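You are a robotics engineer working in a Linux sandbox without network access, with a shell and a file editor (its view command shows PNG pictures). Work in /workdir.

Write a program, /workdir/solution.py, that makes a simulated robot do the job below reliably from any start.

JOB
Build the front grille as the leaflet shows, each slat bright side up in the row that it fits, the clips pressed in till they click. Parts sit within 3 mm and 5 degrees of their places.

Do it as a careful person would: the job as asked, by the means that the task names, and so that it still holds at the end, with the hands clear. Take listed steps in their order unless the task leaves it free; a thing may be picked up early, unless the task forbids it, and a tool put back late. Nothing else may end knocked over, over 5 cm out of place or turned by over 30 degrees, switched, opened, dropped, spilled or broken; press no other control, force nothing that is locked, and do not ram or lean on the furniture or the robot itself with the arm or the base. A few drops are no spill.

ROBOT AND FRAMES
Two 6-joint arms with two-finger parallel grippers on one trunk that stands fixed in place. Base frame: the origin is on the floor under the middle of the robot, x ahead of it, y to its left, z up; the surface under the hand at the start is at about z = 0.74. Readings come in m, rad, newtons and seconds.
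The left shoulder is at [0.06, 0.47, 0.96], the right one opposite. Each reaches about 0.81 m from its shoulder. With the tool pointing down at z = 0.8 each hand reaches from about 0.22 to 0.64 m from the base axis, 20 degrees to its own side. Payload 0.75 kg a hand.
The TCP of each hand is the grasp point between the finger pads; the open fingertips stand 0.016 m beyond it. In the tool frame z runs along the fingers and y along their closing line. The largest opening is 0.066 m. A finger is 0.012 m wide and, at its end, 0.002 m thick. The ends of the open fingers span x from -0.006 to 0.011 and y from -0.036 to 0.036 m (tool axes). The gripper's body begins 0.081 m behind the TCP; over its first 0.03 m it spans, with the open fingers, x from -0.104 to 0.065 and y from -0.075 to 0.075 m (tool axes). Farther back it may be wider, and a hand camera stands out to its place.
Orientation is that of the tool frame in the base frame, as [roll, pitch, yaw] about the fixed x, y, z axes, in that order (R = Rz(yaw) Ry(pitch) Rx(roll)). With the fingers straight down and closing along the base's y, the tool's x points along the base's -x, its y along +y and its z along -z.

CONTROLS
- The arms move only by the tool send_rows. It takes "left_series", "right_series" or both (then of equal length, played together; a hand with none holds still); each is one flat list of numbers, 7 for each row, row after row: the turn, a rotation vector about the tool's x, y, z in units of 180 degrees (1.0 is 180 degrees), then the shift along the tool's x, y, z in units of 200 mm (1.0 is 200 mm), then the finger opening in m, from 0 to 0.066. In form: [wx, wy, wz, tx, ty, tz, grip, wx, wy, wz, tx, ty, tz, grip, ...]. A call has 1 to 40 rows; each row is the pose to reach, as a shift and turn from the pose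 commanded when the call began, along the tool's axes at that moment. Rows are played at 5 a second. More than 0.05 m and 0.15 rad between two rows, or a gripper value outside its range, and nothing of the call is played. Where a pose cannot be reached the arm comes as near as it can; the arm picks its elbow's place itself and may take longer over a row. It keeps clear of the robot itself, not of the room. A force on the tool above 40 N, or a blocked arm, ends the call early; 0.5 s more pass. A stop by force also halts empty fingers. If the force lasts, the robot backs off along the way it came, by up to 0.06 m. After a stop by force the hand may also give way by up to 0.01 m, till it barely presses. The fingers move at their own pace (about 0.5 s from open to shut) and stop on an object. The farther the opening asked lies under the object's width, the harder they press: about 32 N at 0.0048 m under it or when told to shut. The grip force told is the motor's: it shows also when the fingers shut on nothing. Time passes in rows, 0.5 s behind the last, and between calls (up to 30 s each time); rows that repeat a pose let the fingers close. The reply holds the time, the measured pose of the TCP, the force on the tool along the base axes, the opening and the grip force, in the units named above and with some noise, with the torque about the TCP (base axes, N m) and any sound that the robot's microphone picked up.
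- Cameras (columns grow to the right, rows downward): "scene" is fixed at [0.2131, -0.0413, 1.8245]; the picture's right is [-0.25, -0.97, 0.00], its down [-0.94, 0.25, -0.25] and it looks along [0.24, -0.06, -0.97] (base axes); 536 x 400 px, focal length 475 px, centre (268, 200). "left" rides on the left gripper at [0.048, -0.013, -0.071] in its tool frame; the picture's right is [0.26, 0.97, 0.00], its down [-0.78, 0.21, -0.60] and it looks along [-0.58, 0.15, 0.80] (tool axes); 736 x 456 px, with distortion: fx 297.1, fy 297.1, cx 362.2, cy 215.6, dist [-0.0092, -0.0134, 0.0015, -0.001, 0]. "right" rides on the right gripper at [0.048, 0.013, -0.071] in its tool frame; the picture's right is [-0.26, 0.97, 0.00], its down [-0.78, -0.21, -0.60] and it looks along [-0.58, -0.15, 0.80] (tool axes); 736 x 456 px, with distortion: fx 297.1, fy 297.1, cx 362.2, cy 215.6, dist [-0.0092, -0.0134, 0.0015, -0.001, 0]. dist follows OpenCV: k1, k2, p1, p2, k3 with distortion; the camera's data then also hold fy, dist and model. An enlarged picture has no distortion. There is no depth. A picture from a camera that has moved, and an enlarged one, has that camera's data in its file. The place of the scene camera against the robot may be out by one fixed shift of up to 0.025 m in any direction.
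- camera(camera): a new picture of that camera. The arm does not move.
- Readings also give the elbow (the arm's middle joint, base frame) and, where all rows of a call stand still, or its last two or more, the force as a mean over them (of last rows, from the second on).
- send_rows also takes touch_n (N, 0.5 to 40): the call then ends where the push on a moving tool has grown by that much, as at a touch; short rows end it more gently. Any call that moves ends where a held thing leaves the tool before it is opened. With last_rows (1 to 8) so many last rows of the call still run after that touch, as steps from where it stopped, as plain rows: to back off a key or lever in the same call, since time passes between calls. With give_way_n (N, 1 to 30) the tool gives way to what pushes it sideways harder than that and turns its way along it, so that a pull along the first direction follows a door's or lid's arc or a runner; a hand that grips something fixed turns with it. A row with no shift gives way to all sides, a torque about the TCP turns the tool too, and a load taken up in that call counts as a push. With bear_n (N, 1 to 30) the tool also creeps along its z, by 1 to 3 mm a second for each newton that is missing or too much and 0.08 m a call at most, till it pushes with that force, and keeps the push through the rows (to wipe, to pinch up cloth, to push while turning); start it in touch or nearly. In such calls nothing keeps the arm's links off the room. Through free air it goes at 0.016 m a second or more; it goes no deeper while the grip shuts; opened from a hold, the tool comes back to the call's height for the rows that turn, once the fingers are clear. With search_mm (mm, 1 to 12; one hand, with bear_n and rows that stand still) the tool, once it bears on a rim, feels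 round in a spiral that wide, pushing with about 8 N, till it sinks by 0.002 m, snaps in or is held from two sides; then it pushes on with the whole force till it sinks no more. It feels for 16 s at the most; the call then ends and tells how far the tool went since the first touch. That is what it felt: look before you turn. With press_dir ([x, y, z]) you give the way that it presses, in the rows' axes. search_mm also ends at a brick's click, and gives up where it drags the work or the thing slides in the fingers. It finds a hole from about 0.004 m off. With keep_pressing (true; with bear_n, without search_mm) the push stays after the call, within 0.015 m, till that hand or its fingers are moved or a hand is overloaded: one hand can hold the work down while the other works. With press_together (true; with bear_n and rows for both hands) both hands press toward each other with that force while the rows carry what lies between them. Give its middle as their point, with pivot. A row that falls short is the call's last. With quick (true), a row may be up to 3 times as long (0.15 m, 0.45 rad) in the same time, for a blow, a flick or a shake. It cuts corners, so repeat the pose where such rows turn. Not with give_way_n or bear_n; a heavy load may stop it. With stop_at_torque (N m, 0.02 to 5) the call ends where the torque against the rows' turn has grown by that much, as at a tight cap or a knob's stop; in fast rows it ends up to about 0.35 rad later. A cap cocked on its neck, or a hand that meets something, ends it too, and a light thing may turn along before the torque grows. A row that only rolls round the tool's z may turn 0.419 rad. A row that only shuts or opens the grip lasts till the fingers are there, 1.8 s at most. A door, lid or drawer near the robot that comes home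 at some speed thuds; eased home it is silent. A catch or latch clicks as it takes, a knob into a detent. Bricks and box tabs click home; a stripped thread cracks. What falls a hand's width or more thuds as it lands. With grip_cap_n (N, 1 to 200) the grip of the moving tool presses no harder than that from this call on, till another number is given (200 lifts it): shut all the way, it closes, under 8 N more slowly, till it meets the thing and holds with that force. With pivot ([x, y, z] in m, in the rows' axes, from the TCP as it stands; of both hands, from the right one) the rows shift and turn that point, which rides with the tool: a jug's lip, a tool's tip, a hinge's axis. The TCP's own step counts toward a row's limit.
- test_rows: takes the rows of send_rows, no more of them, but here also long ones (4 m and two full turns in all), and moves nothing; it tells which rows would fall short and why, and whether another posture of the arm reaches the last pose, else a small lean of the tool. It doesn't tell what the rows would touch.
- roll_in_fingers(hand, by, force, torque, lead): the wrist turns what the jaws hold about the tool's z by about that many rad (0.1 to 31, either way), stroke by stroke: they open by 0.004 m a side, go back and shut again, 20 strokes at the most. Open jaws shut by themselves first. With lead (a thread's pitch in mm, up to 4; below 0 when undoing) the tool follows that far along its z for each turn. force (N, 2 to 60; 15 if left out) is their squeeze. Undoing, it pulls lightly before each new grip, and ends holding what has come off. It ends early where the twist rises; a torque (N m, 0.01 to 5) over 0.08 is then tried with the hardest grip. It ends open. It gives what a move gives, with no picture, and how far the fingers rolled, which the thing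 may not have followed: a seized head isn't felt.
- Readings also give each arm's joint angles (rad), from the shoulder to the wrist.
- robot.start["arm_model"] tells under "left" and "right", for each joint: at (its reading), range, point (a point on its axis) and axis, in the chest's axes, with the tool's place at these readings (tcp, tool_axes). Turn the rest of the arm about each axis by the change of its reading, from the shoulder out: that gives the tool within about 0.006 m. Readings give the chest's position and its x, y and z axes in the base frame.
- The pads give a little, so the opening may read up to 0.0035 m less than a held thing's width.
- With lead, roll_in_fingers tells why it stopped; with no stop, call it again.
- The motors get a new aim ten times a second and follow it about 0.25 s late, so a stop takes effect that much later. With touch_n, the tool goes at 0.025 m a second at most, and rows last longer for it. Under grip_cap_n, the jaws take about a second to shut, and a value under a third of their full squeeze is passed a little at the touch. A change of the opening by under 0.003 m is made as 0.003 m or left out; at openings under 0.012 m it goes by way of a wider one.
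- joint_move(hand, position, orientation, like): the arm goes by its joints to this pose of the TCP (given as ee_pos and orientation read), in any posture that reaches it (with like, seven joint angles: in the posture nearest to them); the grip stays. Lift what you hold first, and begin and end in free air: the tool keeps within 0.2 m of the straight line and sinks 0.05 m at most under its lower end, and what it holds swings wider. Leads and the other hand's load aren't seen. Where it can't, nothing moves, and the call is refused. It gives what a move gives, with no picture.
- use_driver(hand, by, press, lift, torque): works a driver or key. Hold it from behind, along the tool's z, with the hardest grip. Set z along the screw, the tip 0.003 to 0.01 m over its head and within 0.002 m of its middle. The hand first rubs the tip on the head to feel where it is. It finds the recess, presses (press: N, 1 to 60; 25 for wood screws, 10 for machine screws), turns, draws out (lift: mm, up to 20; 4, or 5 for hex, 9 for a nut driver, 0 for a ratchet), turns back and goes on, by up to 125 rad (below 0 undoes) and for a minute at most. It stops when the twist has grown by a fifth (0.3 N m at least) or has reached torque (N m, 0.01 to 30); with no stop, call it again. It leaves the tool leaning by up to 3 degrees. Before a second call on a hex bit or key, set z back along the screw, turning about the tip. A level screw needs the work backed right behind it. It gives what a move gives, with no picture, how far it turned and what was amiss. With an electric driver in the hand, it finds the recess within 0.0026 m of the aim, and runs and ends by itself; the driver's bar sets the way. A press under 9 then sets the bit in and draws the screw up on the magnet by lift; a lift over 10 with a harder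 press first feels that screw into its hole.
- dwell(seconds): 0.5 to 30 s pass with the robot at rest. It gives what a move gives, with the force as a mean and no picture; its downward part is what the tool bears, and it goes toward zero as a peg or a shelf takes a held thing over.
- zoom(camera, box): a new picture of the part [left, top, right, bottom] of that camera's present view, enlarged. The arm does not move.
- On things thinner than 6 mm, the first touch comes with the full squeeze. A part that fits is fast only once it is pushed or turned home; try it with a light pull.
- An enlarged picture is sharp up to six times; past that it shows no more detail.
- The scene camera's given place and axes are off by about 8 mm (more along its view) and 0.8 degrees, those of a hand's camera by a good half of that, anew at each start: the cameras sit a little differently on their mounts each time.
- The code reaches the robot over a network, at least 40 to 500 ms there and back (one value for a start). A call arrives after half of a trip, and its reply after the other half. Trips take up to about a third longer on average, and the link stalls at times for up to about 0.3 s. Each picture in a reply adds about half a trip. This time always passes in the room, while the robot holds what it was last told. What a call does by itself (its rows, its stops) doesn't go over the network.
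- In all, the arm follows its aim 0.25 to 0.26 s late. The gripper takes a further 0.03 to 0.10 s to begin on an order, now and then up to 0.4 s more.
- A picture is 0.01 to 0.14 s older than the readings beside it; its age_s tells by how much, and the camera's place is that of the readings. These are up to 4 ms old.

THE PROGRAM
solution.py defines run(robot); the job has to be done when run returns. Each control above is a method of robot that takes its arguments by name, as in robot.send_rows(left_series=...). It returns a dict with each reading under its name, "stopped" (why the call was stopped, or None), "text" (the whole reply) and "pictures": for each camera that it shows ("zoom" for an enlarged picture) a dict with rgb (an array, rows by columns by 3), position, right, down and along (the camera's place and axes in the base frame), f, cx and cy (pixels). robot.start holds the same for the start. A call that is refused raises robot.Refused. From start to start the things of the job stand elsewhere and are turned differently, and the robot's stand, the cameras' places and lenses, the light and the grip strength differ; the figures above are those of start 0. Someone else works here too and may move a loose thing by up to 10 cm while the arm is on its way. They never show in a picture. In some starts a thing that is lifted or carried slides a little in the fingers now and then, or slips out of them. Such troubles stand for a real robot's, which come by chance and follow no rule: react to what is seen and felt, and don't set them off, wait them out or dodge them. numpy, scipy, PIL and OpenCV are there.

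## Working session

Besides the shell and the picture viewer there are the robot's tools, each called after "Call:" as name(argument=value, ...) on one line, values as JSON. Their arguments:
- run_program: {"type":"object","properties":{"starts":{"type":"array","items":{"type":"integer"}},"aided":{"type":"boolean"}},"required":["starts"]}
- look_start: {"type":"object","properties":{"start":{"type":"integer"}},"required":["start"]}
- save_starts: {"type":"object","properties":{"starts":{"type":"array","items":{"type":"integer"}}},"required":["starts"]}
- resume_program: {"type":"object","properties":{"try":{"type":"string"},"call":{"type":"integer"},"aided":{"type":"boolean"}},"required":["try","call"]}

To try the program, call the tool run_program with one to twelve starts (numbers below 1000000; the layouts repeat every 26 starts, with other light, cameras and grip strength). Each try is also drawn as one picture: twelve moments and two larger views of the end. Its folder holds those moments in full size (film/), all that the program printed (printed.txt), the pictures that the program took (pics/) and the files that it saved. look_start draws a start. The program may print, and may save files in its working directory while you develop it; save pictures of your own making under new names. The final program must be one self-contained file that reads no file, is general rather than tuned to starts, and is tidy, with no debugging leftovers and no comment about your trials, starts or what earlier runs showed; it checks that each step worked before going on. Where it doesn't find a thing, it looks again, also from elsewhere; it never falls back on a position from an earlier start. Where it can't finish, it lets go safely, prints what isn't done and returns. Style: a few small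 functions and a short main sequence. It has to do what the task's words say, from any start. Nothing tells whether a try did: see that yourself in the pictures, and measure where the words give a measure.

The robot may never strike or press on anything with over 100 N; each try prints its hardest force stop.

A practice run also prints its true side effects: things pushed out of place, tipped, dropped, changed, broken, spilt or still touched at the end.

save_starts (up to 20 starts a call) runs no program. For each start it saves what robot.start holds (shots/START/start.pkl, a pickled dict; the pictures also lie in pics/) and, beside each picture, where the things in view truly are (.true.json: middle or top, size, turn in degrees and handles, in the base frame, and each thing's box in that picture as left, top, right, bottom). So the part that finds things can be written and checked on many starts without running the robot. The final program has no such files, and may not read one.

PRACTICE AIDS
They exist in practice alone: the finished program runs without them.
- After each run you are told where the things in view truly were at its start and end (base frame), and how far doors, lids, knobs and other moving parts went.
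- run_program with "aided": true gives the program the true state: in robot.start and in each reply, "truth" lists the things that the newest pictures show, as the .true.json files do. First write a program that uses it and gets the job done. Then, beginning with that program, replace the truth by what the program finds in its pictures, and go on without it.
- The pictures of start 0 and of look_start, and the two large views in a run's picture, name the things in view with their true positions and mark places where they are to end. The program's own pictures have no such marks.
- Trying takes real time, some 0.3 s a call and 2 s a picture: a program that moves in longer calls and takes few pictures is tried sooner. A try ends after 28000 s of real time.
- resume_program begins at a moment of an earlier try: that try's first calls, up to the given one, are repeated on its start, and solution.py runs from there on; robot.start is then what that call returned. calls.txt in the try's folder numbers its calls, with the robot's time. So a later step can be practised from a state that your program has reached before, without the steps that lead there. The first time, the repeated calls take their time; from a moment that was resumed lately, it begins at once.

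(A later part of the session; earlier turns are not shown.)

```bash
cd /workdir && wc -l src/*.py && cat src/a_geometry.py src/b_view.py src/c_arm.py
```

```text
   126 src/a_geometry.py
   177 src/b_view.py
   187 src/c_arm.py
   173 src/d_calibrate.py
   190 src/e_parts.py
   210 src/f_bench.py
   144 src/g_plan.py
   175 src/h_hands.py
   195 src/i_job.py
    20 src/x_clips.py
    32 src/x_dev.py
     8 src/x_full.py
    12 src/x_hand.py
    17 src/x_jam.py
    15 src/x_look.py
    50 src/x_noise.py
    24 src/x_rep.py
    21 src/x_res.py
    11 src/x_scene.py
     8 src/x_side.py
    52 src/x_slat.py
    69 src/x_sur.py
    34 src/x_survey.py
    14 src/x_wig.py
  1964 total
"""Builds the front grille: five slats, the surround and four push clips.

The arms calibrate themselves on the frame's honeycomb. Parts are found with the scene
camera, measured with the hand cameras, and looked at again after every step.
Poses are 4x4 matrices; lengths are in metres.
"""
import collections
import copy
import functools
import heapq
import itertools

import cv2
import numpy as np
from numpy.linalg import inv, norm
from scipy.optimize import least_squares
from scipy.spatial import ConvexHull, cKDTree
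from scipy.spatial.transform import Rotation

TABLE = 0.74
X, Y, Z = np.eye(3)


class Trouble(Exception):
    """A step did not go as planned."""


# ---------------------------------------------------------------- geometry

def pose(position=(0, 0, 0), turn=(0, 0, 0)):
    T = np.eye(4)
    T[:3, :3] = cv2.Rodrigues(np.array(turn, float))[0]
    T[:3, 3] = position
    return T


def turned(axis, degrees):
    return pose(turn=np.multiply(axis, np.radians(degrees)))


def turn_of(T):
    return cv2.Rodrigues(np.ascontiguousarray(T[:3, :3]))[0].ravel()


def apply(T, points):
    return np.asarray(points) @ T[:3, :3].T + T[:3, 3]


def stepped(T, step):
    """T shifted by step[:3] and turned about its own origin by step[3:], in world axes."""
    return pose(T[:3, 3] + step[:3], step[3:]) @ pose(-T[:3, 3]) @ T


def step_to(A, B):
    return np.r_[B[:3, 3] - A[:3, 3], turn_of(B @ inv(A))]


def raised(T, height):
    return pose(height * Z) @ T


def unit(vector):
    return vector / norm(vector, axis=-1, keepdims=True)


def axes_along(position, way):
    """The pose whose x axis points that way and whose y axis is level."""
    T, level = pose(position), unit(np.cross(Z, way))
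    T[:3, :3] = np.c_[unit(way), level, np.cross(unit(way), level)]
    return T


def yaw_of(T):
    return np.arctan2(T[1, 0], T[0, 0])


def prism(corners, low, high):
    return np.array([[x, y, z] for z in (low, high) for x, y in corners])


def rectangle(half_x, half_y):
    return np.array([[1, 1], [-1, 1], [-1, -1], [1, -1]]) * [half_x, half_y]


def box(low, high):
    return np.array(list(itertools.product(*zip(low, high))), float)


def circle(radius, count=16):
    angles = np.arange(count) * 2 * np.pi / count
    return radius * np.c_[np.cos(angles), np.sin(angles)]


def along(starts, ends, spacing):
    """Evenly spaced points on segments, and each point's direction."""
    points, ways = [], []
    for a, b in zip(starts, ends):
        count = max(1, round(norm(b - a) / spacing))
        points.append(a + np.outer((np.arange(count) + 0.5) / count, b - a))
        ways.append(np.tile(unit(b - a), (count, 1)))
    return np.vstack(points), np.vstack(ways)


class Body:
    """Convex solids, each given by its corners."""

    def __init__(self, solids):
        self.solids = solids
        hulls = [ConvexHull(corners) for corners in solids]
        self.planes = [np.unique(hull.equations.round(7), axis=0) for hull in hulls]
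        edges = [hull.points[sorted(pair)] for hull in hulls for face in hull.simplices
                 for pair in itertools.combinations(face, 2)]
        points = [np.linspace(a, b, 2 + min(20, int(norm(b - a) / 0.006))) for a, b in edges]
        self.points = np.unique(np.vstack(points).round(6), axis=0)
        self.middle = (self.points.min(axis=0) + self.points.max(axis=0)) / 2
        self.radius = norm(self.points - self.middle, axis=1).max()

    def distance(self, points):
        return min((planes[:, :3] @ points.T + planes[:, 3:]).max(axis=0).min() for planes in self.planes)


def gap(a, A, b, B):
    """How far the body a at the pose A is from b at B; below zero where they overlap."""
    T = inv(B) @ A
    apart = norm(apply(T, a.middle) - b.middle) - a.radius - b.radius
    return apart if apart > 0.03 else min(b.distance(apply(T, a.points)), a.distance(apply(inv(T), b.points)))
# ---------------------------------------------------------------- pictures

AREA = np.array([[0.2, -0.8], [0.8, 0.8]])


def camera_pose(picture):
    u, _, v = np.linalg.svd(np.c_[picture["right"], picture["down"], picture["along"]])
    T = pose(picture["position"])
    T[:3, :3] = u @ v
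    return T


class View:
    """A picture with the corrected pose of its camera."""

    def __init__(self, picture, T):
        self.T, self.f = T, picture["f"]
        self.centre = np.array([picture["cx"], picture["cy"]]) - 0.5
        self.dist = picture.get("dist", np.zeros(5))
        self.rgb = cv2.GaussianBlur(picture["rgb"].astype(np.float32), (0, 0), 0.6)
        self.light = self.rgb.mean(axis=2)
        self.warmth = self.rgb[..., 0] - self.rgb[..., 2]

    def project(self, points):
        x, y, z = np.moveaxis(apply(inv(self.T), points), -1, 0)
        z = np.maximum(z, 1e-6)
        x, y = x / z, y / z
        k1, k2, p1, p2, _ = self.dist
        r2 = np.minimum(x * x + y * y, 3)
        k = 1 + k1 * r2 + k2 * r2 * r2
        bent = [x * k + 2 * p1 * x * y + p2 * (r2 + 2 * x * x),
                y * k + 2 * p2 * x * y + p1 * (r2 + 2 * y * y)]
        return np.stack(bent, axis=-1) * self.f + self.centre

    def sample(self, image, pixels):
        """The image at a two-dimensional array of pixels; NaN outside the picture."""
        pixels = np.clip(pixels, -9, 9999).astype(np.float32)
        return cv2.remap(image, pixels, None, cv2.INTER_LINEAR, borderValue=(np.nan,) * 3)

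    def without(self, T, solids, margin, keep=False):
        """A copy in which convex solids at T are blanked out, but for the pixels to keep."""
        mask = np.zeros(self.light.shape, np.uint8)
        for corners in solids:
            points = apply(T, along(*silhouette(self, T, [corners]), 0.002)[0])
            pixels = self.project(points[apply(inv(self.T), points)[:, 2] > 0.004])
            if len(pixels):
                cv2.fillConvexPoly(mask, cv2.convexHull(np.int32(pixels)), 1)
        mask = cv2.dilate(mask, np.ones((2 * margin + 1,) * 2)) > keep
        view = copy.copy(self)
        view.rgb = np.where(mask[..., None], np.float32(np.nan), self.rgb)
        view.light, view.warmth = view.rgb.mean(axis=2), view.rgb[..., 0] - view.rgb[..., 2]
        return view


def changes(view, earlier):
    """The pixels in which two pictures of a fixed camera differ."""
    ratio = cv2.GaussianBlur(np.log((view.light + 15) / (earlier.light + 15)), (0, 0), 1.5)
    return cv2.dilate(np.uint8(abs(ratio - np.median(ratio)) > 0.2), np.ones((3, 3)))


def usual(view, image):
    """The image's value on the bare table."""
    top = view.sample(np.dstack([image, view.warmth / (view.light + 20)]), view.project(grid(*AREA, TABLE, 0.005)))
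    return np.median(top[..., 0][top[..., 1] > 0.12])


def greyness(view):
    """One on metal, paper and black plastic; zero on the table."""
    return np.nan_to_num(np.clip(1.5 - 2 * view.warmth / usual(view, view.warmth), 0, 1))


def blackness(view):
    return np.clip(2.5 - 4 * view.rgb[..., 0] / usual(view, view.rgb[..., 0]), 0, 1)


def yellowness(view):
    return np.nan_to_num(view.warmth / (view.rgb[..., 0] + 20))


def narrow(view, image, width):
    """The image without the things in it that are wider than width."""
    radius = int(width / 2 * view.f / (view.T[2, 3] - TABLE) * abs(view.T[2, 2]))
    return cv2.morphologyEx(image, cv2.MORPH_TOPHAT, np.ones((2 * radius + 1,) * 2))


def grid(low, high, height, cell):
    xs, ys = np.meshgrid(np.arange(low[0], high[0], cell), np.arange(low[1], high[1], cell))
    return np.dstack([xs, ys, np.full(xs.shape, height)])


def silhouette(view, T, solids):
    """The outlines of convex solids as segments that have the outside on their left."""
    starts, ends = [], []
    for corners in solids:
        seen = apply(inv(view.T) @ T, corners)
        flat = (seen[:, :2] / np.maximum(seen[:, 2:], 0.005)).astype(np.float32)
        hull = cv2.convexHull(flat, returnPoints=False).ravel()
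        starts += list(corners[hull])
        ends += list(corners[np.roll(hull, -1)])
    return starts, ends


def find_edges(view, image, points, ways, reach):
    """Where the image rises most steeply outward, near each point of an outline."""
    pixels = view.project(points)
    ahead = unit(view.project(points + 1e-4 * ways) - pixels + 1e-9)
    outward = ahead[:, ::-1] * [1, -1]
    offsets = np.arange(-reach - 1, reach + 1.1, 0.5)
    lines = pixels[:, None] + offsets[:, None] * outward[:, None]
    profile = sum(view.sample(image, lines + k * ahead[:, None]) for k in (-1, 0, 1)) / 3
    rise = np.nan_to_num(profile[:, 4:] - profile[:, :-4])
    peak = np.clip(rise.argmax(axis=1), 1, rise.shape[1] - 2)
    before, best, after = (rise[np.arange(len(peak)), peak + k] for k in (-1, 0, 1))
    fine = np.clip(0.25 * (after - before) / np.maximum(2 * best - before - after, 1e-6), -0.5, 0.5)
    return pixels + (offsets[peak + 2] + fine)[:, None] * outward, outward, best


def fit_outline(T, views, outline, image_of, spread, reaches, spacing=0.004):
    """Refines the pose T until outline(view, T) lies on the edges in the pictures.

    spread is the uncertainty of T in its own axes. Returns the pose and the share of the
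    visible outline that is borne out.
    """
    step, spread = np.zeros(6), np.asarray(spread, float) + 1e-9
    images = [image_of(view) for view in views]

    def at(step):
        return T @ pose(step[:3] * spread[:3], step[3:] * spread[3:])

    def misses(step):
        return np.concatenate([((view.project(apply(at(step), points)) - found) * outward).sum(axis=1)
                               for view, points, found, outward in matches])

    for reach in reaches:
        matches, visible, now = [], 0, at(step)
        for view, image in zip(views, images):
            points, ways = along(*outline(view, now), spacing)
            seen = np.isfinite(view.sample(image, view.project(apply(now, points))[None])[0])
            found, outward, rise = find_edges(view, image, apply(now, points), ways @ now[:3, :3].T, reach)
            good = seen & (rise > max(4, 0.35 * np.percentile(rise, 90)))
            matches.append((view, points[good], found[good], outward[good]))
            visible += seen.sum()
        step = least_squares(lambda s: np.r_[misses(s), s], step, loss="cauchy",
                             f_scale=max(0.7, reach / 5)).x
    return at(step), (np.abs(misses(step)) < 1.2).sum() / max(visible, 12)


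def seen_shift(view, T, solids, image_of):
    """How far, across the line of sight, the solids are seen from T, and the share of their outline found."""
    sight = axes_along(T[:3, 3], T[:3, 3] - view.T[:3, 3])
    solids = [apply(inv(sight) @ T, corners) for corners in solids]
    seen, share = fit_outline(sight, [view], lambda view, T: silhouette(view, T, solids), image_of,
                              [0, 0.002, 0.002, 0, 0, 0], (10, 4, 3, 3), 0.002)
    return (seen - sight)[:3, 3], share


def best_matches(view, image, area, height, cell, polygons, yaws, margin):
    """The flat poses at which a shape stands out from its surroundings, with scores, best first."""
    def stamp(canvas, T, corner):
        corners = [np.int32(16 * (p @ T[:2, :2].T + T[:2, 3] - corner) / cell) for p in polygons]
        for polygon in corners:
            cv2.fillPoly(canvas, [polygon], 1, shift=4)
        return canvas, cv2.dilate(canvas, np.ones((2 * round(margin / cell) + 1,) * 2))

    top = np.nan_to_num(view.sample(image, view.project(grid(*area, height, cell))))
    radius = int((max(norm(p, axis=1).max() for p in polygons) + margin) / cell) + 2
    best, best_yaw = np.full(top.shape, -1.0), np.zeros(top.shape)
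    for yaw in yaws:
        shape, wider = stamp(np.zeros((2 * radius + 1,) * 2, np.uint8), turned(Z, yaw), -radius * cell)
        kernel = shape / shape.sum() - (wider - shape) / (wider - shape).sum()
        score = cv2.filter2D(top, -1, kernel, borderType=cv2.BORDER_CONSTANT)
        best_yaw[score > best], best = yaw, np.maximum(best, score)
    while True:
        row, column = np.unravel_index(best.argmax(), best.shape)
        T = pose([*(area[0] + cell * np.array([column, row])), height]) @ turned(Z, best_yaw[row, column])
        yield best[row, column], T
        best[stamp(np.zeros(top.shape, np.uint8), T, area[0])[1] > 0] = best[row, column] = -1
# ---------------------------------------------------------------- arms

UPPER_ARM, FOREARM, HAND = np.array([0.05955, 0, 0.3]), 0.3, 0.199744
LOW = np.array([-2.0, -1.7, 0.5, -2.9, 0.25, -2.95])
HIGH = np.array([2.0, 1.2, 2.3, 2.9, 1.9, 2.95])
LEEWAY = np.array([0.1, 0.015, 0.25, 0.08, 0.1, 0.06])
DOWN = turned(Y, 180)
OPEN, SHUT = 0.066, 0.003
FINGER = np.array([[15.7, -1.5, 8.3, 2.2], [-10, -10.7, 13.5, 13.3],
                   [-30, -18, 22, 24], [-74, -33, 34, 31]]) / 1000
FINGER_SIDE = np.array([[-1.5, 15.7], [8.3, 15.7], [17.3, -30], [7.8, -30], [2.1, -1.6], [-8.4, -30], [-18.9, -30]]) / 1000


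def finger_solids(width):
    """Each finger as convex pieces between its cross-sections (z, x from, x to, thickness)."""
    rings = [[[x, width / 2 + y, z] for x in (near, far) for y in (0, thick)] for z, near, far, thick in FINGER]
    return [np.array(a + b) * [1, side, 1] for a, b in zip(rings, rings[1:]) for side in (1, -1)]


def forward(shoulder, q):
    T = pose(shoulder, q[0] * Z) @ pose(turn=q[1] * Y) @ pose(UPPER_ARM, (q[2] - np.pi / 2) * Y)
    T = T @ pose(FOREARM * X, q[3] * X) @ pose(turn=q[4] * Y) @ pose(turn=q[5] * X)
    return T @ pose(HAND * X, np.pi / 2 * Y)


def inverse(shoulder, T):
    """Joint angles with the elbow up and the wrist bent down; None if out of reach."""
    x, y, z = T[:3, 3] - HAND * T[:3, 2] - shoulder
    upper, span, kink = norm(UPPER_ARM), norm([x, y, z]), np.arctan2(UPPER_ARM[0], UPPER_ARM[2])
    if not 0.1 < span < upper + FOREARM - 1e-5:
        return None
    lift = np.arccos((upper ** 2 + span ** 2 - FOREARM ** 2) / (2 * upper * span))
    bend = np.arccos((upper ** 2 + FOREARM ** 2 - span ** 2) / (2 * upper * FOREARM))
    q = [np.arctan2(y, x), np.arctan2(np.hypot(x, y), z) - lift - kink, np.pi - bend + kink]
    M = pose(turn=(np.pi / 2 - q[1] - q[2]) * Y) @ pose(turn=-q[0] * Z) @ T
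    wrist = [np.arctan2(M[1, 2], -M[2, 2]), np.arccos(M[0, 2]), np.arctan2(M[0, 1], -M[0, 0])]
    return np.array(q + wrist)


class Arm:
    """One arm. Poses are true ones; joint angles are those that the motors read."""

    def __init__(self, robot, side):
        self.robot, self.side = robot, side
        self.shoulder = np.array([0.06, 0.47 if side == "left" else -0.47, 0.96])
        self.base, self.offsets, self.tip = np.eye(4), np.zeros(6), np.eye(4)
        self.clicks = 0
        self.take(robot.start)
        self.given_mount = inv(self.read) @ camera_pose(robot.start["pictures"][side])
        self.mount = self.given_mount
        self.grip, self.load, self.grasp = OPEN, None, None
        self.way, self.error = np.zeros(6), np.zeros(6)
        self.parked = np.array([1.07 * np.sign(self.shoulder[1]), -0.1, 1.6, 0, 1.5, 0])
        self.aim, self.goal, self.lost = None, self.q, True

    def take(self, reply):
        self.reply = reply
        turn = Rotation.from_euler("xyz", reply[self.side + "_orientation"]).as_rotvec()
        self.read = pose(reply[self.side + "_ee_pos"], turn)
        self.q = inverse(self.shoulder, self.read)
        self.width = reply[self.side + "_grip_width"]
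        self.clicks += "snap" in str(reply.get("heard"))

    def tool(self, q=None):
        return self.base @ forward(self.shoulder, (self.q if q is None else q) + self.offsets) @ self.tip

    def solve(self, T, leeway=0):
        q = inverse(self.shoulder, inv(self.base) @ T @ inv(self.tip))
        if q is None:
            return None
        q = q - self.offsets
        return q if (q > LOW - leeway).all() and (q < HIGH + leeway).all() else None

    def command(self, q):
        """The pose to command so that sag and friction leave the joints at q."""
        reach = norm((forward(self.shoulder, q)[:3, 3] - self.shoulder)[:2])
        sag = np.array([0, 0.038, 0.019, 0, 0.004, 0]) * reach
        friction = np.array([0.005, 0.026 * reach, 0.007, 0.002, 0.003, 0.004])
        return forward(self.shoulder, q - sag + friction * self.way - self.error)

    def jump(self, q):
        """Goes to q by the joints, which also makes the commanded pose known."""
        self.way, self.error = np.zeros(6), np.zeros(6)
        aim, mirror = self.command(q), -1 if self.side == "left" else 1
        self.take(self.robot.joint_move(
            hand=self.side, position=aim[:3, 3].tolist(),
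            orientation=Rotation.from_matrix(aim[:3, :3]).as_euler("xyz").tolist(),
            like=(np.insert(q, 2, 0) * [mirror, 1, 1, 1, mirror, 1, mirror]).tolist()))
        self.aim, self.goal, self.lost = aim, q, False

    def send(self, aims, **options):
        """Plays commanded poses; tells whether all of them were played."""
        rows, last = [], self.aim
        for aim in aims:
            step = step_to(last, aim)
            count = int(max(norm(step[:3]) / 0.048, norm(step[3:]) / 0.145)) + 1
            rows += [stepped(last, step * (k + 1) / count) for k in range(count)]
            last = aim
        for first in range(0, len(rows), 40):
            moves = [inv(self.aim) @ row for row in rows[first:first + 40]]
            series = [[*turn_of(move) / np.pi, *move[:3, 3] / 0.2, self.grip] for move in moves]
            self.take(self.robot.send_rows(**{self.side + "_series": np.ravel(series).tolist()},
                                           **options))
            self.aim = self.aim @ moves[-1]
            if self.reply["stopped"]:
                self.aim, self.goal, self.lost = self.read, self.q, True
                return False
        return True

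    def follow(self, path, rest=None, **options):
        aims = []
        for q in path:
            self.way = np.clip(self.way + (q - self.goal) / 0.002, -1, 1)
            self.goal = q
            aims.append(self.command(q))
        if rest is not None:
            aims.append(aims[-1])
            self.way = rest
        return self.send(aims + [self.command(self.goal)], **options)

    def swing(self, a, b, pace=0.04):
        """Rows of joint angles from a to b that start and end gently."""
        probes = [self.tool(a + (b - a) * t) for t in np.linspace(0, 1, 9)]
        steps = np.array([step_to(A, B) for A, B in zip(probes, probes[1:])])
        size = np.maximum(norm(steps[:, :3], axis=1), 0.3 * norm(steps[:, 3:], axis=1)).max()
        count = int(8 * size / pace) + 1
        shares = np.cumsum([0.5] + [1] * (count - 1) + [0.5]) / count
        return [a + (b - a) * share for share in shares]

    def line(self, B, pace):
        """Rows of joint angles for a straight move."""
        A = self.tool(self.goal)
        step = step_to(A, B)
        count = int(max(norm(step[:3]), 0.2 * norm(step[3:])) / pace) + 1
        path = [self.solve(stepped(A, step * (k + 1) / count), LEEWAY) for k in range(count)]
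        if any(q is None for q in path):
            raise Trouble("a straight move is out of reach")
        return path

    def slide(self, T, pace=0.006):
        return self.follow(self.line(T, pace))

    def settle(self, T, onward):
        """Comes to rest at T with each joint's friction taken up toward the pose onward."""
        q, beyond = self.solve(T, LEEWAY), self.solve(onward, LEEWAY)
        if q is None or beyond is None:
            raise Trouble("a pose is out of reach")
        run_up = np.sign(beyond - q) * [0.010, 0.016, 0.012, 0.012, 0.012, 0.016]
        for count in (1, 2, 3):
            self.follow([q - run_up * share for share in (1, 1, 0.7, 0.4, 0.15, 0)], np.clip((beyond - q) / 0.008, -1, 1))
            self.error = self.error + (self.q - q) / count
        LOG('settle', mm(step_to(self.tool(), T)))

    def close_in(self, target, way):
        """Comes to target() by a smooth move along way, anew if it ends a little off; returns how far off it is."""
        shift = np.zeros(3)
        for _ in range(3):
            self.slide(pose(shift - way) @ target())
            self.settle(pose(shift - way) @ target(), pose(shift) @ target())
            self.slide(pose(shift) @ target(), 0.005)
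            miss = step_to(self.tool(), target())[:3]
            LOG('miss', mm(miss))
            if self.lost or not 0.002 < norm(miss) < 0.008:
                break
            shift += np.clip(0.6 * miss, -0.0015, 0.0015)
        return np.inf if self.lost else norm(miss)

    def rest(self):
        self.send([self.aim] * 2)

    def set_grip(self, width, **options):
        self.grip = width
        return self.send([self.aim] * 2, **options)

    def look(self, window=None):
        if window is None:
            picture = self.robot.camera(camera=self.side)["pictures"][self.side]
        else:
            picture = self.robot.zoom(camera=self.side, box=list(window))["pictures"]["zoom"]
        view = View(picture, self.tool() @ self.mount)
        view.q, view.width = self.q, self.width
        return view

    def unfingered(self, view):
        return view.without(view.T @ inv(self.mount), finger_solids(view.width), 5)
```

```bash
cd /workdir && cat src/d_calibrate.py src/e_parts.py
```

```text
# ---------------------------------------------------------------- calibration

FRAME_OUTLINE = np.array([[191.5, 99.5], [-191.5, 99.5], [-148, -99.5], [148, -99.5]]) / 1000
FRAME_HEIGHT, FLOOR = 0.029, 0.004
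CELL = np.array([0.009715, 0.00865])
FIRST_CELL = -CELL / [2, 3]
GAZE = pose(turn=-0.26 * Y)


def frame_edges(view, T):
    return silhouette(view, T, [prism(FRAME_OUTLINE, 0, FRAME_HEIGHT)])


def nearest_cell(points):
    """The honeycomb's lattice vectors nearest to the given ones."""
    row = np.round(points[..., 1] / CELL[1])
    column = np.round(points[..., 0] / CELL[0] - row / 2) + row / 2
    return np.stack([column, row], axis=-1) * CELL


def find_cells(view, frame, threshold):
    """The middles of the honeycomb's cells in the frame's axes, as the view's pose has them."""
    pixel, half, corner = 0.0005, 12, np.array([-0.2, -0.12])
    patch = grid([-half * pixel] * 2, [(half + 0.5) * pixel] * 2, 0, pixel)[..., :2]
    sides = np.abs((patch - nearest_cell(patch)) @ circle(1, 6).T).max(axis=2)
    cell = cv2.GaussianBlur(np.float32(np.clip((sides - 0.0039) / pixel, 0, 1)), (0, 0), 1.2)
    floor = view.sample(np.log(view.light + 8), view.project(apply(frame, grid(corner, -corner, FLOOR, pixel))))
    score = cv2.matchTemplate(cv2.GaussianBlur(np.nan_to_num(floor), (0, 0), 0.7), cell, cv2.TM_CCOEFF_NORMED)
    peaks = (score == cv2.dilate(score, np.ones((11, 11)))) & (score > threshold) & (score < 0.999)
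    v, u = np.array(np.nonzero(peaks[1:-1, 1:-1])) + 1
    before, after = np.c_[score[v, u - 1], score[v - 1, u]], np.c_[score[v, u + 1], score[v + 1, u]]
    fine = 0.5 * (after - before) / (2 * score[v, u, None] - before - after + 1e-9)
    return corner + (np.c_[u, v] + fine + half) * pixel


def link_cells(cells):
    """The largest patch of neighbouring cells, and where each lies in an exact lattice."""
    steps = nearest_cell(circle(CELL[0], 6))
    gaps, neighbours = cKDTree(cells).query(cells[:, None] + steps)
    best, left = {}, set(range(len(cells)))
    while len(left) > len(best):
        queue = [left.pop()]
        patch = {queue[0]: np.zeros(2)}
        for i in queue:
            for step, gap, j in zip(steps, gaps[i], neighbours[i]):
                if gap < 0.0022 and j in left:
                    left.remove(j)
                    queue.append(j)
                    patch[j] = patch[i] + step
        best = max(best, patch, key=len)
    seen, exact = cells[list(best)], np.array(list(best.values()))
    return seen, exact + nearest_cell((seen - exact).mean(axis=0) - FIRST_CELL) + FIRST_CELL


def aim_by_honeycomb(view, frame):
    """Corrects the view's pose, up to whole cells; tells whether that worked."""
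    def on_floor(cells):
        return apply(frame, np.insert(cells, 2, FLOOR, axis=1))

    def misses(step):
        view.T = stepped(start, step)
        return (view.project(on_floor(exact)) - pixels).ravel()

    for threshold in (0.45, 0.65, 0.7):
        cells = find_cells(view, frame, threshold)
        if len(cells) < 50:
            return False
        seen, exact = link_cells(cells)
        start, pixels = view.T, view.project(on_floor(seen))
        step = least_squares(misses, np.zeros(6), loss="soft_l1", f_scale=0.3, x_scale=0.01).x
        miss = np.median(np.abs(misses(step)))
    return len(seen) >= 50 and miss < 0.15


def fit_arm(arm, views, level_weight):
    """Fits the joint offsets, the base and the camera's mount to the measured camera poses."""
    spread = np.r_[[0.1] * 6, 0.03, 0.03, 0.01, 0.02, 0.02, 0.04, [0.02] * 6]
    weights = np.r_[level_weight, level_weight, 1, 0.25, 0.25, 0.25] / 0.0002

    def misses(x):
        offsets, base, step = (x * spread).reshape(3, 6)
        arm.offsets, arm.mount = offsets, stepped(arm.given_mount, step)
        arm.base = stepped(pose(arm.shoulder), base) @ pose(-arm.shoulder)
        return np.array([step_to(arm.tool(view.q) @ arm.mount, view.T) * weights for view in views])

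    x = least_squares(lambda x: np.r_[misses(x).ravel(), x], np.zeros(18), loss="soft_l1", f_scale=2).x
    return np.abs(misses(x)).max(axis=1)


def finger_edges(view, _):
    """The straight edges of both fingertips that the hand's camera sees against the table."""
    corners = np.array([[7.5, 0, 15.7], [-1.5, 0, 15.7], [-17.8, 4.5, -30], [13.5, 13.25, -10], [8.3, 2.1, 15.7]])
    a = corners / 1000 + (view.width / 2 - 0.0001) * Y
    b = a * [1, -1, 1]
    return [*a[[1, 2, 4]], *b[[0, 1, 3]]], [*a[[0, 1, 3]], *b[[1, 2, 4]]]


def viewpoints(arm, frame, count, rng):
    """Well spread arm postures from which the hand's camera sees the honeycomb."""
    postures = []
    for _ in range(1500):
        tilt, spin = rng.uniform(-0.65, 0.65, 2), rng.uniform(-np.pi, np.pi)
        middle = apply(frame, [rng.uniform(-0.05, 0.05), 0, 0])
        gaze = pose(middle, [*tilt, 0]) @ pose(rng.uniform(0.2, 0.28) * Z, spin * Z) @ DOWN
        T = gaze @ inv(GAZE) @ pose(-arm.mount[:3, 3])
        q = arm.solve(T)
        if q is not None and norm(tilt) < 0.65 and abs(q[5]) < 2.4 and 0.29 < T[0, 3] < 0.55 and T[2, 3] > TABLE + 0.11:
            postures.append(q)
    if len(postures) < count:
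        raise Trouble(f"the {arm.side} hand cannot look at the frame")
    postures = np.array(postures)
    scaled = postures / postures.std(axis=0)
    chosen = [0]
    while len(chosen) < count:
        chosen.append(cKDTree(scaled[chosen]).query(scaled)[0].argmax())
    return sorted(postures[chosen], key=lambda q: q[5])


def count_cells(arm, views, frame):
    """Shifts the views by whole cells till they agree with each other and with the frame's outline."""
    def contrast(shift):
        T, total = pose(frame[:3, :2] @ shift) @ frame, 0
        for view, (points, ways) in zip(views, outlines):
            rise = find_edges(view, view.light, apply(T, points), ways @ T[:3, :3].T, 1)[2]
            total += np.clip(rise - 15, 0, 25).sum()
        return total

    misses = [step_to(view.T, arm.tool(view.q) @ arm.mount)[:3] @ frame[:3, :2] for view in views]
    for view, miss in zip(views, misses):
        view.T = pose(frame[:3, :2] @ nearest_cell(miss - misses[0] + nearest_cell(misses[0]))) @ view.T
    outlines = [along(*frame_edges(view, frame), 0.01) for view in views]
    shifts = np.unique(nearest_cell(grid([-0.06] * 2, [0.06] * 2, 0, 0.004)).reshape(-1, 2), axis=0)
    shift = max(shifts, key=contrast)
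    for view in views:
        view.T = pose(-frame[:3, :2] @ shift) @ view.T


def watch_honeycomb(bench, arm, frame):
    """Views of the honeycomb from many postures, each with its camera's pose worked out."""
    views = []
    for q in viewpoints(arm, frame, 11, np.random.default_rng(0)):
        bench.travel(arm, q)
        arm.rest()
        view = arm.look()
        if aim_by_honeycomb(view, frame):
            views.append(view)
    return views


def calibrate(arm, views, frame):
    """Makes the true pose of the arm's camera known against the frame."""
    fit_arm(arm, views, 0)
    views = [arm.unfingered(view) for view in views]
    count_cells(arm, views, frame)
    misses = fit_arm(arm, views, 1)
    LOG('calibrated', arm.side, len(views), misses.round(1))
    return np.median(misses) < 4


def find_fingers(bench, arm):
    """Makes the fingers' true place known against the hand's camera."""
    spot = pose([0.42, 1.3 * arm.shoulder[1], TABLE + 0.14]) @ DOWN
    bench.travel(arm, arm.solve(spot))
    views = []
    for width in (0.04, OPEN):
        arm.set_grip(width)
        views.append(arm.look((184, 90, 552, 318)))
        views[-1].T = arm.mount
    fingers, share = fit_outline(np.eye(4), views, finger_edges, lambda view: view.light,
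                                 [0.001] * 3 + [0.004, 0.004, 0.05], (20, 8, 3, 3), 0.001)
    LOG('fingers', round(share, 2), mm(step_to(np.eye(4), fingers)))
    if share > 0.5:
        arm.tip, arm.mount = fingers, inv(fingers) @ arm.mount
# ---------------------------------------------------------------- finding things

SLAT_LENGTHS = [0.330, 0.318, 0.306, 0.294, 0.282]
SURROUND_OUTER = np.array([[186, 95], [-186, 95], [-145, -95], [145, -95]]) / 1000
SURROUND_INNER = np.array([[155, 75], [-155, 75], [-123, -75], [123, -75]]) / 1000
SURROUND_HEIGHT = 0.015
RAILS = [np.r_[SURROUND_OUTER[[k - 1, k]], SURROUND_INNER[[k, k - 1]]] for k in range(4)]
SURROUND_SOLIDS = [prism(rail, 0, SURROUND_HEIGHT) for rail in RAILS]
CLIP_SOLIDS = [prism(circle(0.0087), 0, 0.0098), prism(circle(0.0031, 8), -0.026, 0)]
POSTS = 0.055 * np.outer([-1.5, -0.5, 0.5, 1.5], X)
STAND_SOLIDS = [prism(rectangle(0.103, 0.024), 0, 0.003)] + [prism(rectangle(0.0083, 0.0083), 0, 0.034) + p for p in POSTS]
REST_BARS = [rectangle(0.007, 0.095) + [x, 0] for x in (-0.085, 0.085)]
LEAFLET_SOLID = np.array([[x, y, z] for x, z in ((0, 0), (0.193, 0), (0.085, 0.275)) for y in (-0.21, 0.21)])


def spot(view, image, height, cell, polygons, yaws, area=AREA):
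    """The score and the pose on the table of the best match for a shape at this height."""
    score, T = next(best_matches(view, image, area, TABLE + height, cell, polygons, yaws, 0.012))
    return score, raised(T, -height)


def spot_frame(view, spread):
    _, T = spot(view, greyness(view), FRAME_HEIGHT / 2, 0.004, [FRAME_OUTLINE], range(0, 360, 3))
    return fit_outline(T, [view], frame_edges, lambda view: view.warmth + view.light / 2, spread, (14, 6, 3, 3))


def fit_stand(views, T, reach):
    return fit_outline(T, views, lambda view, T: silhouette(view, T, STAND_SOLIDS), lambda view: -view.warmth,
                       [0.003, 0.003, 0, 0, 0, 0.03], (reach, 3, 2), 0.002)[0]


def spot_stand(view):
    image = np.clip(4 * yellowness(view) - 1.6, 0, 1)
    score, T = spot(view, image, 0.005, 0.002, [STAND_SOLIDS[0][:4, :2]], range(0, 180, 3))
    return score, fit_stand([view], T, 5)


def spot_rest(view):
    image = np.clip(np.nan_to_num(view.warmth) / usual(view, view.warmth) - 1, 0, 0.3) / 0.3
    return spot(view, image * (yellowness(view) < 0.55), 0.012, 0.002, REST_BARS, range(0, 180, 3))


def spot_leaflet(view, frame):
    """The leaflet's front edge beyond the frame, with table before it and paper behind it."""
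    pale = np.clip(1.6 - 2 * yellowness(view) / usual(view, yellowness(view)), 0, 1)
    image, options = pale - narrow(view, pale, 0.05), []
    for yaw in range(-40, 41, 2):
        spots = apply(pose([0.72, 0, TABLE]) @ turned(Z, yaw), grid([-0.3, -0.7], [0.3, 0.7], 0, 0.004))
        strips = cv2.blur(np.nan_to_num(view.sample(image, view.project(spots))), (5, 105))
        rise = np.roll(strips, -3, axis=1) - np.roll(strips, 3, axis=1)
        score = (rise - spots[..., 0] + 0.7) * (abs(spots[..., :2] - [0.74, frame[1, 3]]) < [0.12, 0.25]).all(axis=2)
        options.append((score.max(), pose(spots.reshape(-1, 3)[score.argmax()]) @ turned(Z, yaw)))
    return max(options, key=lambda option: option[0])


def spot_surround(view):
    return spot(view, narrow(view, greyness(view), 0.07), SURROUND_HEIGHT, 0.004, RAILS, range(0, 360, 3))


def spot_slats(view, area=AREA):
    """Rough poses and lengths of the grey bars in a view."""
    image, steps, found = narrow(view, greyness(view), 0.05), np.arange(-0.25, 0.25, 0.001), []
    for score, T in best_matches(view, image, area, TABLE + 0.024, 0.002, [rectangle(0.13, 0.004)],
                                 np.arange(0, 180, 1.5), 0.012):
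        if score < 0.4:
            return found
        lines = apply(T, np.outer(steps, X) + 0.003 * np.outer([-1, 0, 1], Y)[:, None])
        bare = steps[~(view.sample(image, view.project(lines)).max(axis=0) > 0.5)]
        start, end = bare[bare < 0].max(initial=-1), bare[bare >= 0].min(initial=1)
        if 0.2 < end - start < 0.4:
            found.append((T @ pose((start + end) / 2 * X), end - start))


def spot_clips(view):
    """Rough places of small black things, the likeliest first."""
    image = narrow(view, np.nan_to_num(blackness(view), nan=1), 0.04) * np.isfinite(view.light)
    matches = best_matches(view, image, AREA, TABLE + 0.02, 0.002, [circle(0.007)], [0], 0.014)
    return [T[:3, 3] for score, T in itertools.islice(matches, 6) if score > 0.45]


def slat_end(views, T, width):
    """The top's end of a bar that runs along T's x axis, and how well it stands out in the views."""
    def mean(x, y, long, wide):
        blurred = cv2.blur(colour, (round(long / cell) | 1, round(wide / cell) | 1))
        return np.roll(blurred, (-round(y / cell), -round(x / cell)), (0, 1))

    cell, best = 0.0004, (0, None)
    for height in np.arange(-0.02, 0.0201, 0.001):
        spots, total = apply(T, grid([0.1, -0.018], [0.2, 0.018], height, cell)), 0
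        for view in views:
            colour = view.sample(view.colour, view.project(spots))
            hidden, colour = np.isnan(colour[..., 0]), np.nan_to_num(colour)
            inside = mean(-0.007, 0, 0.01, width - 0.001)
            left, right = (norm(inside - mean(-0.007, side * (width / 2 + 0.0012), 0.01, 0.002), axis=2) for side in (1, -1))
            edge = norm(mean(-0.0008, 0, 0.0012, width - 0.002) - mean(0.0008, 0, 0.0012, width - 0.002), axis=2)
            total += (left * right * edge) ** (1 / 6) * (cv2.dilate(np.uint8(hidden), np.ones((5, 9))) == 0)
        total, spots = total[26:-26, 32:-8] / len(views), spots[26:-26, 32:-8]
        if total.max() >= best[0]:
            best = total.max(), spots.reshape(-1, 3)[total.argmax()]
    return best


def measure_slat(views, T):
    """The pose and the nominal length of the slat whose top is near T; None if the views show none."""
    def shine(across):
        line = apply(T, np.outer(np.linspace(-0.1, 0.1, 20), X) + across * Y)
        return np.nanmedian([view.sample(view.light, view.project(line)[None]) / usual(view, view.light) for view in views])

    for view in views:
        view.colour = np.dstack([0.4 * view.light, view.warmth])
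    found = {width: [slat_end(views, T @ turned(Z, way), width) for way in (180, 0)] for width in (0.01, 0.016)}
    (a, start), (b, end) = found[0.01]
    T, roll, depth = axes_along((start + end) / 2, end - start), 0, 0.007
    LOG('shine', round(shine(0), 2), np.round([[s for s, _ in found[w]] for w in found], 1).ravel())
    if shine(0) < 0.4:
        roll, depth = 180, 0.008
        if sum(score for score, _ in found[0.016]) > a + b - 0.5:
            (a, start), (b, end) = found[0.016]
            T, depth = axes_along((start + end) / 2, end - start), 0.005
            roll = 90 * np.sign(shine(-0.006) - shine(0.006))
    misses = np.abs(np.array(SLAT_LENGTHS) - 0.0015 - norm(end - start))
    LOG('slat', mm(norm(end - start)), roll, mm(T[2, 3] - TABLE), mm(T[2, 0]))
    if misses.min() < 0.0045 and min(a, b) > 3.5:
        return T @ pose(-depth * Z) @ turned(X, roll), SLAT_LENGTHS[misses.argmin()]


def surround_edges(*_):
    outer, inner = (np.insert(corners, 2, SURROUND_HEIGHT, axis=1) for corners in (SURROUND_OUTER[::-1], SURROUND_INNER))
    return np.r_[outer, inner], np.r_[np.roll(outer, -1, axis=0), np.roll(inner, -1, axis=0)]


def clip_edges(view, T):
    return silhouette(view, T, [CLIP_SOLIDS[0], CLIP_SOLIDS[1] * [1, 1, 0.8] - 0.005 * Z])


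def redness(view):
    return view.rgb[..., 0]


def measure_clips(views, near):
    """The poses of the clips around a point, the nearest first."""
    def black(points, radius):
        shades, seen = [], 0
        for view in views:
            size, pixels = 1 + int(2 * radius * view.f / norm(view.T[:3, 3] - near)), view.project(points)
            shades.append(view.sample(cv2.blur(np.nan_to_num(blackness(view), nan=0.8), (size, size)), pixels))
            seen += np.isfinite(view.sample(view.light, pixels))
        shades = np.nan_to_num(shades)
        return (shades.min(axis=0) + shades.mean(axis=0)) / 2 * (seen >= 2)

    def fit(guess, outline, tilt):
        return fit_outline(guess @ pose(-0.005 * Z), views, outline, redness, [0.003] * 3 + [tilt, tilt, 0], (8, 4, 3, 3), 0.0015)

    spots = np.vstack([grid(near[:2] - 0.045, near[:2] + 0.045, TABLE + z, 0.0015) for z in np.arange(0.006, 0.044, 0.002)])
    scores, clips = black(spots, 0.007), []
    while scores.max() > 0.6:
        head = spots.reshape(-1, 3)[scores.argmax()]
        if head[2] > TABLE + 0.028:
            T, share = fit(pose(head), lambda view, T: silhouette(view, T, CLIP_SOLIDS[:1]), 0)
        else:
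            lying = [pose(head) @ turned(Z, yaw) @ turned(Y, 80) for yaw in range(0, 360, 5)]
            shanks = np.array([apply(T, np.outer(np.linspace(-0.029, -0.009, 9), Z)) for T in lying])
            T, share = max(fit(lying[black(shanks, 0.002).mean(axis=1).argmax()], clip_edges, 0.15),
                           fit(pose(head) @ DOWN, clip_edges, 0.03), key=lambda option: option[1])
        LOG('clip', round(scores.max(), 2), round(share, 2), mm(T[:3, 3] - [0, 0, TABLE]), T[:3, 2].round(2))
        if share > 0.35 and share + scores.max() > 1.2:
            clips.append(axes_along(T[:3, 3], -T[:3, 2]) @ turned(Y, -90) if abs(T[2, 2]) < 0.9 else T)
        scores[norm(spots[..., :2] - head[:2], axis=-1) < 0.016] = 0
    return sorted(clips, key=lambda T: norm(T[:2, 3] - near[:2]))


def measure_held(view, tool, held):
    """Where a clip lies in the fingers, from a side view; None if the view does not show it."""
    def match(image, polygons, cell, yaws):
        return next(best_matches(view, image, np.array([[-0.06] * 2, [0.06] * 2]), 0, cell, polygons, yaws, 0.002))

    low, high = np.percentile(redness(view), (3, 70))
    dark, side = np.clip(1 - 2 * (redness(view) - low) / (high - low), -0.5, 0.5), turned(X, 90)
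    view.T = inv(tool @ side) @ view.T
    clear, fingers = match(dark, [FINGER_SIDE], 0.0002, np.arange(-3, 3.1, 0.5))
    view.T = inv(fingers) @ view.T
    dark[np.isnan(view.without(inv(side), finger_solids(0.01), 2).light)] = 0
    head = side @ pose(apply(inv(side) @ held, 0.005 * Z) * [1, 1, 0])
    shapes = [apply(inv(head) @ held, solid)[:, :2] for solid in CLIP_SOLIDS]
    shapes = [shape[ConvexHull(shape).vertices] for shape in shapes]
    rough = np.degrees(yaw_of(match(dark, shapes, 0.0006, range(0, 360, 4))[1]))
    score, seen = match(dark, shapes, 0.0002, rough + np.arange(-4, 4.1, 0.5))
    LOG('held', round(clear, 2), round(score, 2), mm(step_to(inv(side) @ head, seen)[:2]), round(np.degrees(yaw_of(seen))), mm(fingers[:2, 3]))
    if clear > 0.55 and score > 0.35 and norm(apply(side, seen[:3, 3]) - TIP) < 0.03:
        return side @ seen @ inv(head) @ held
```

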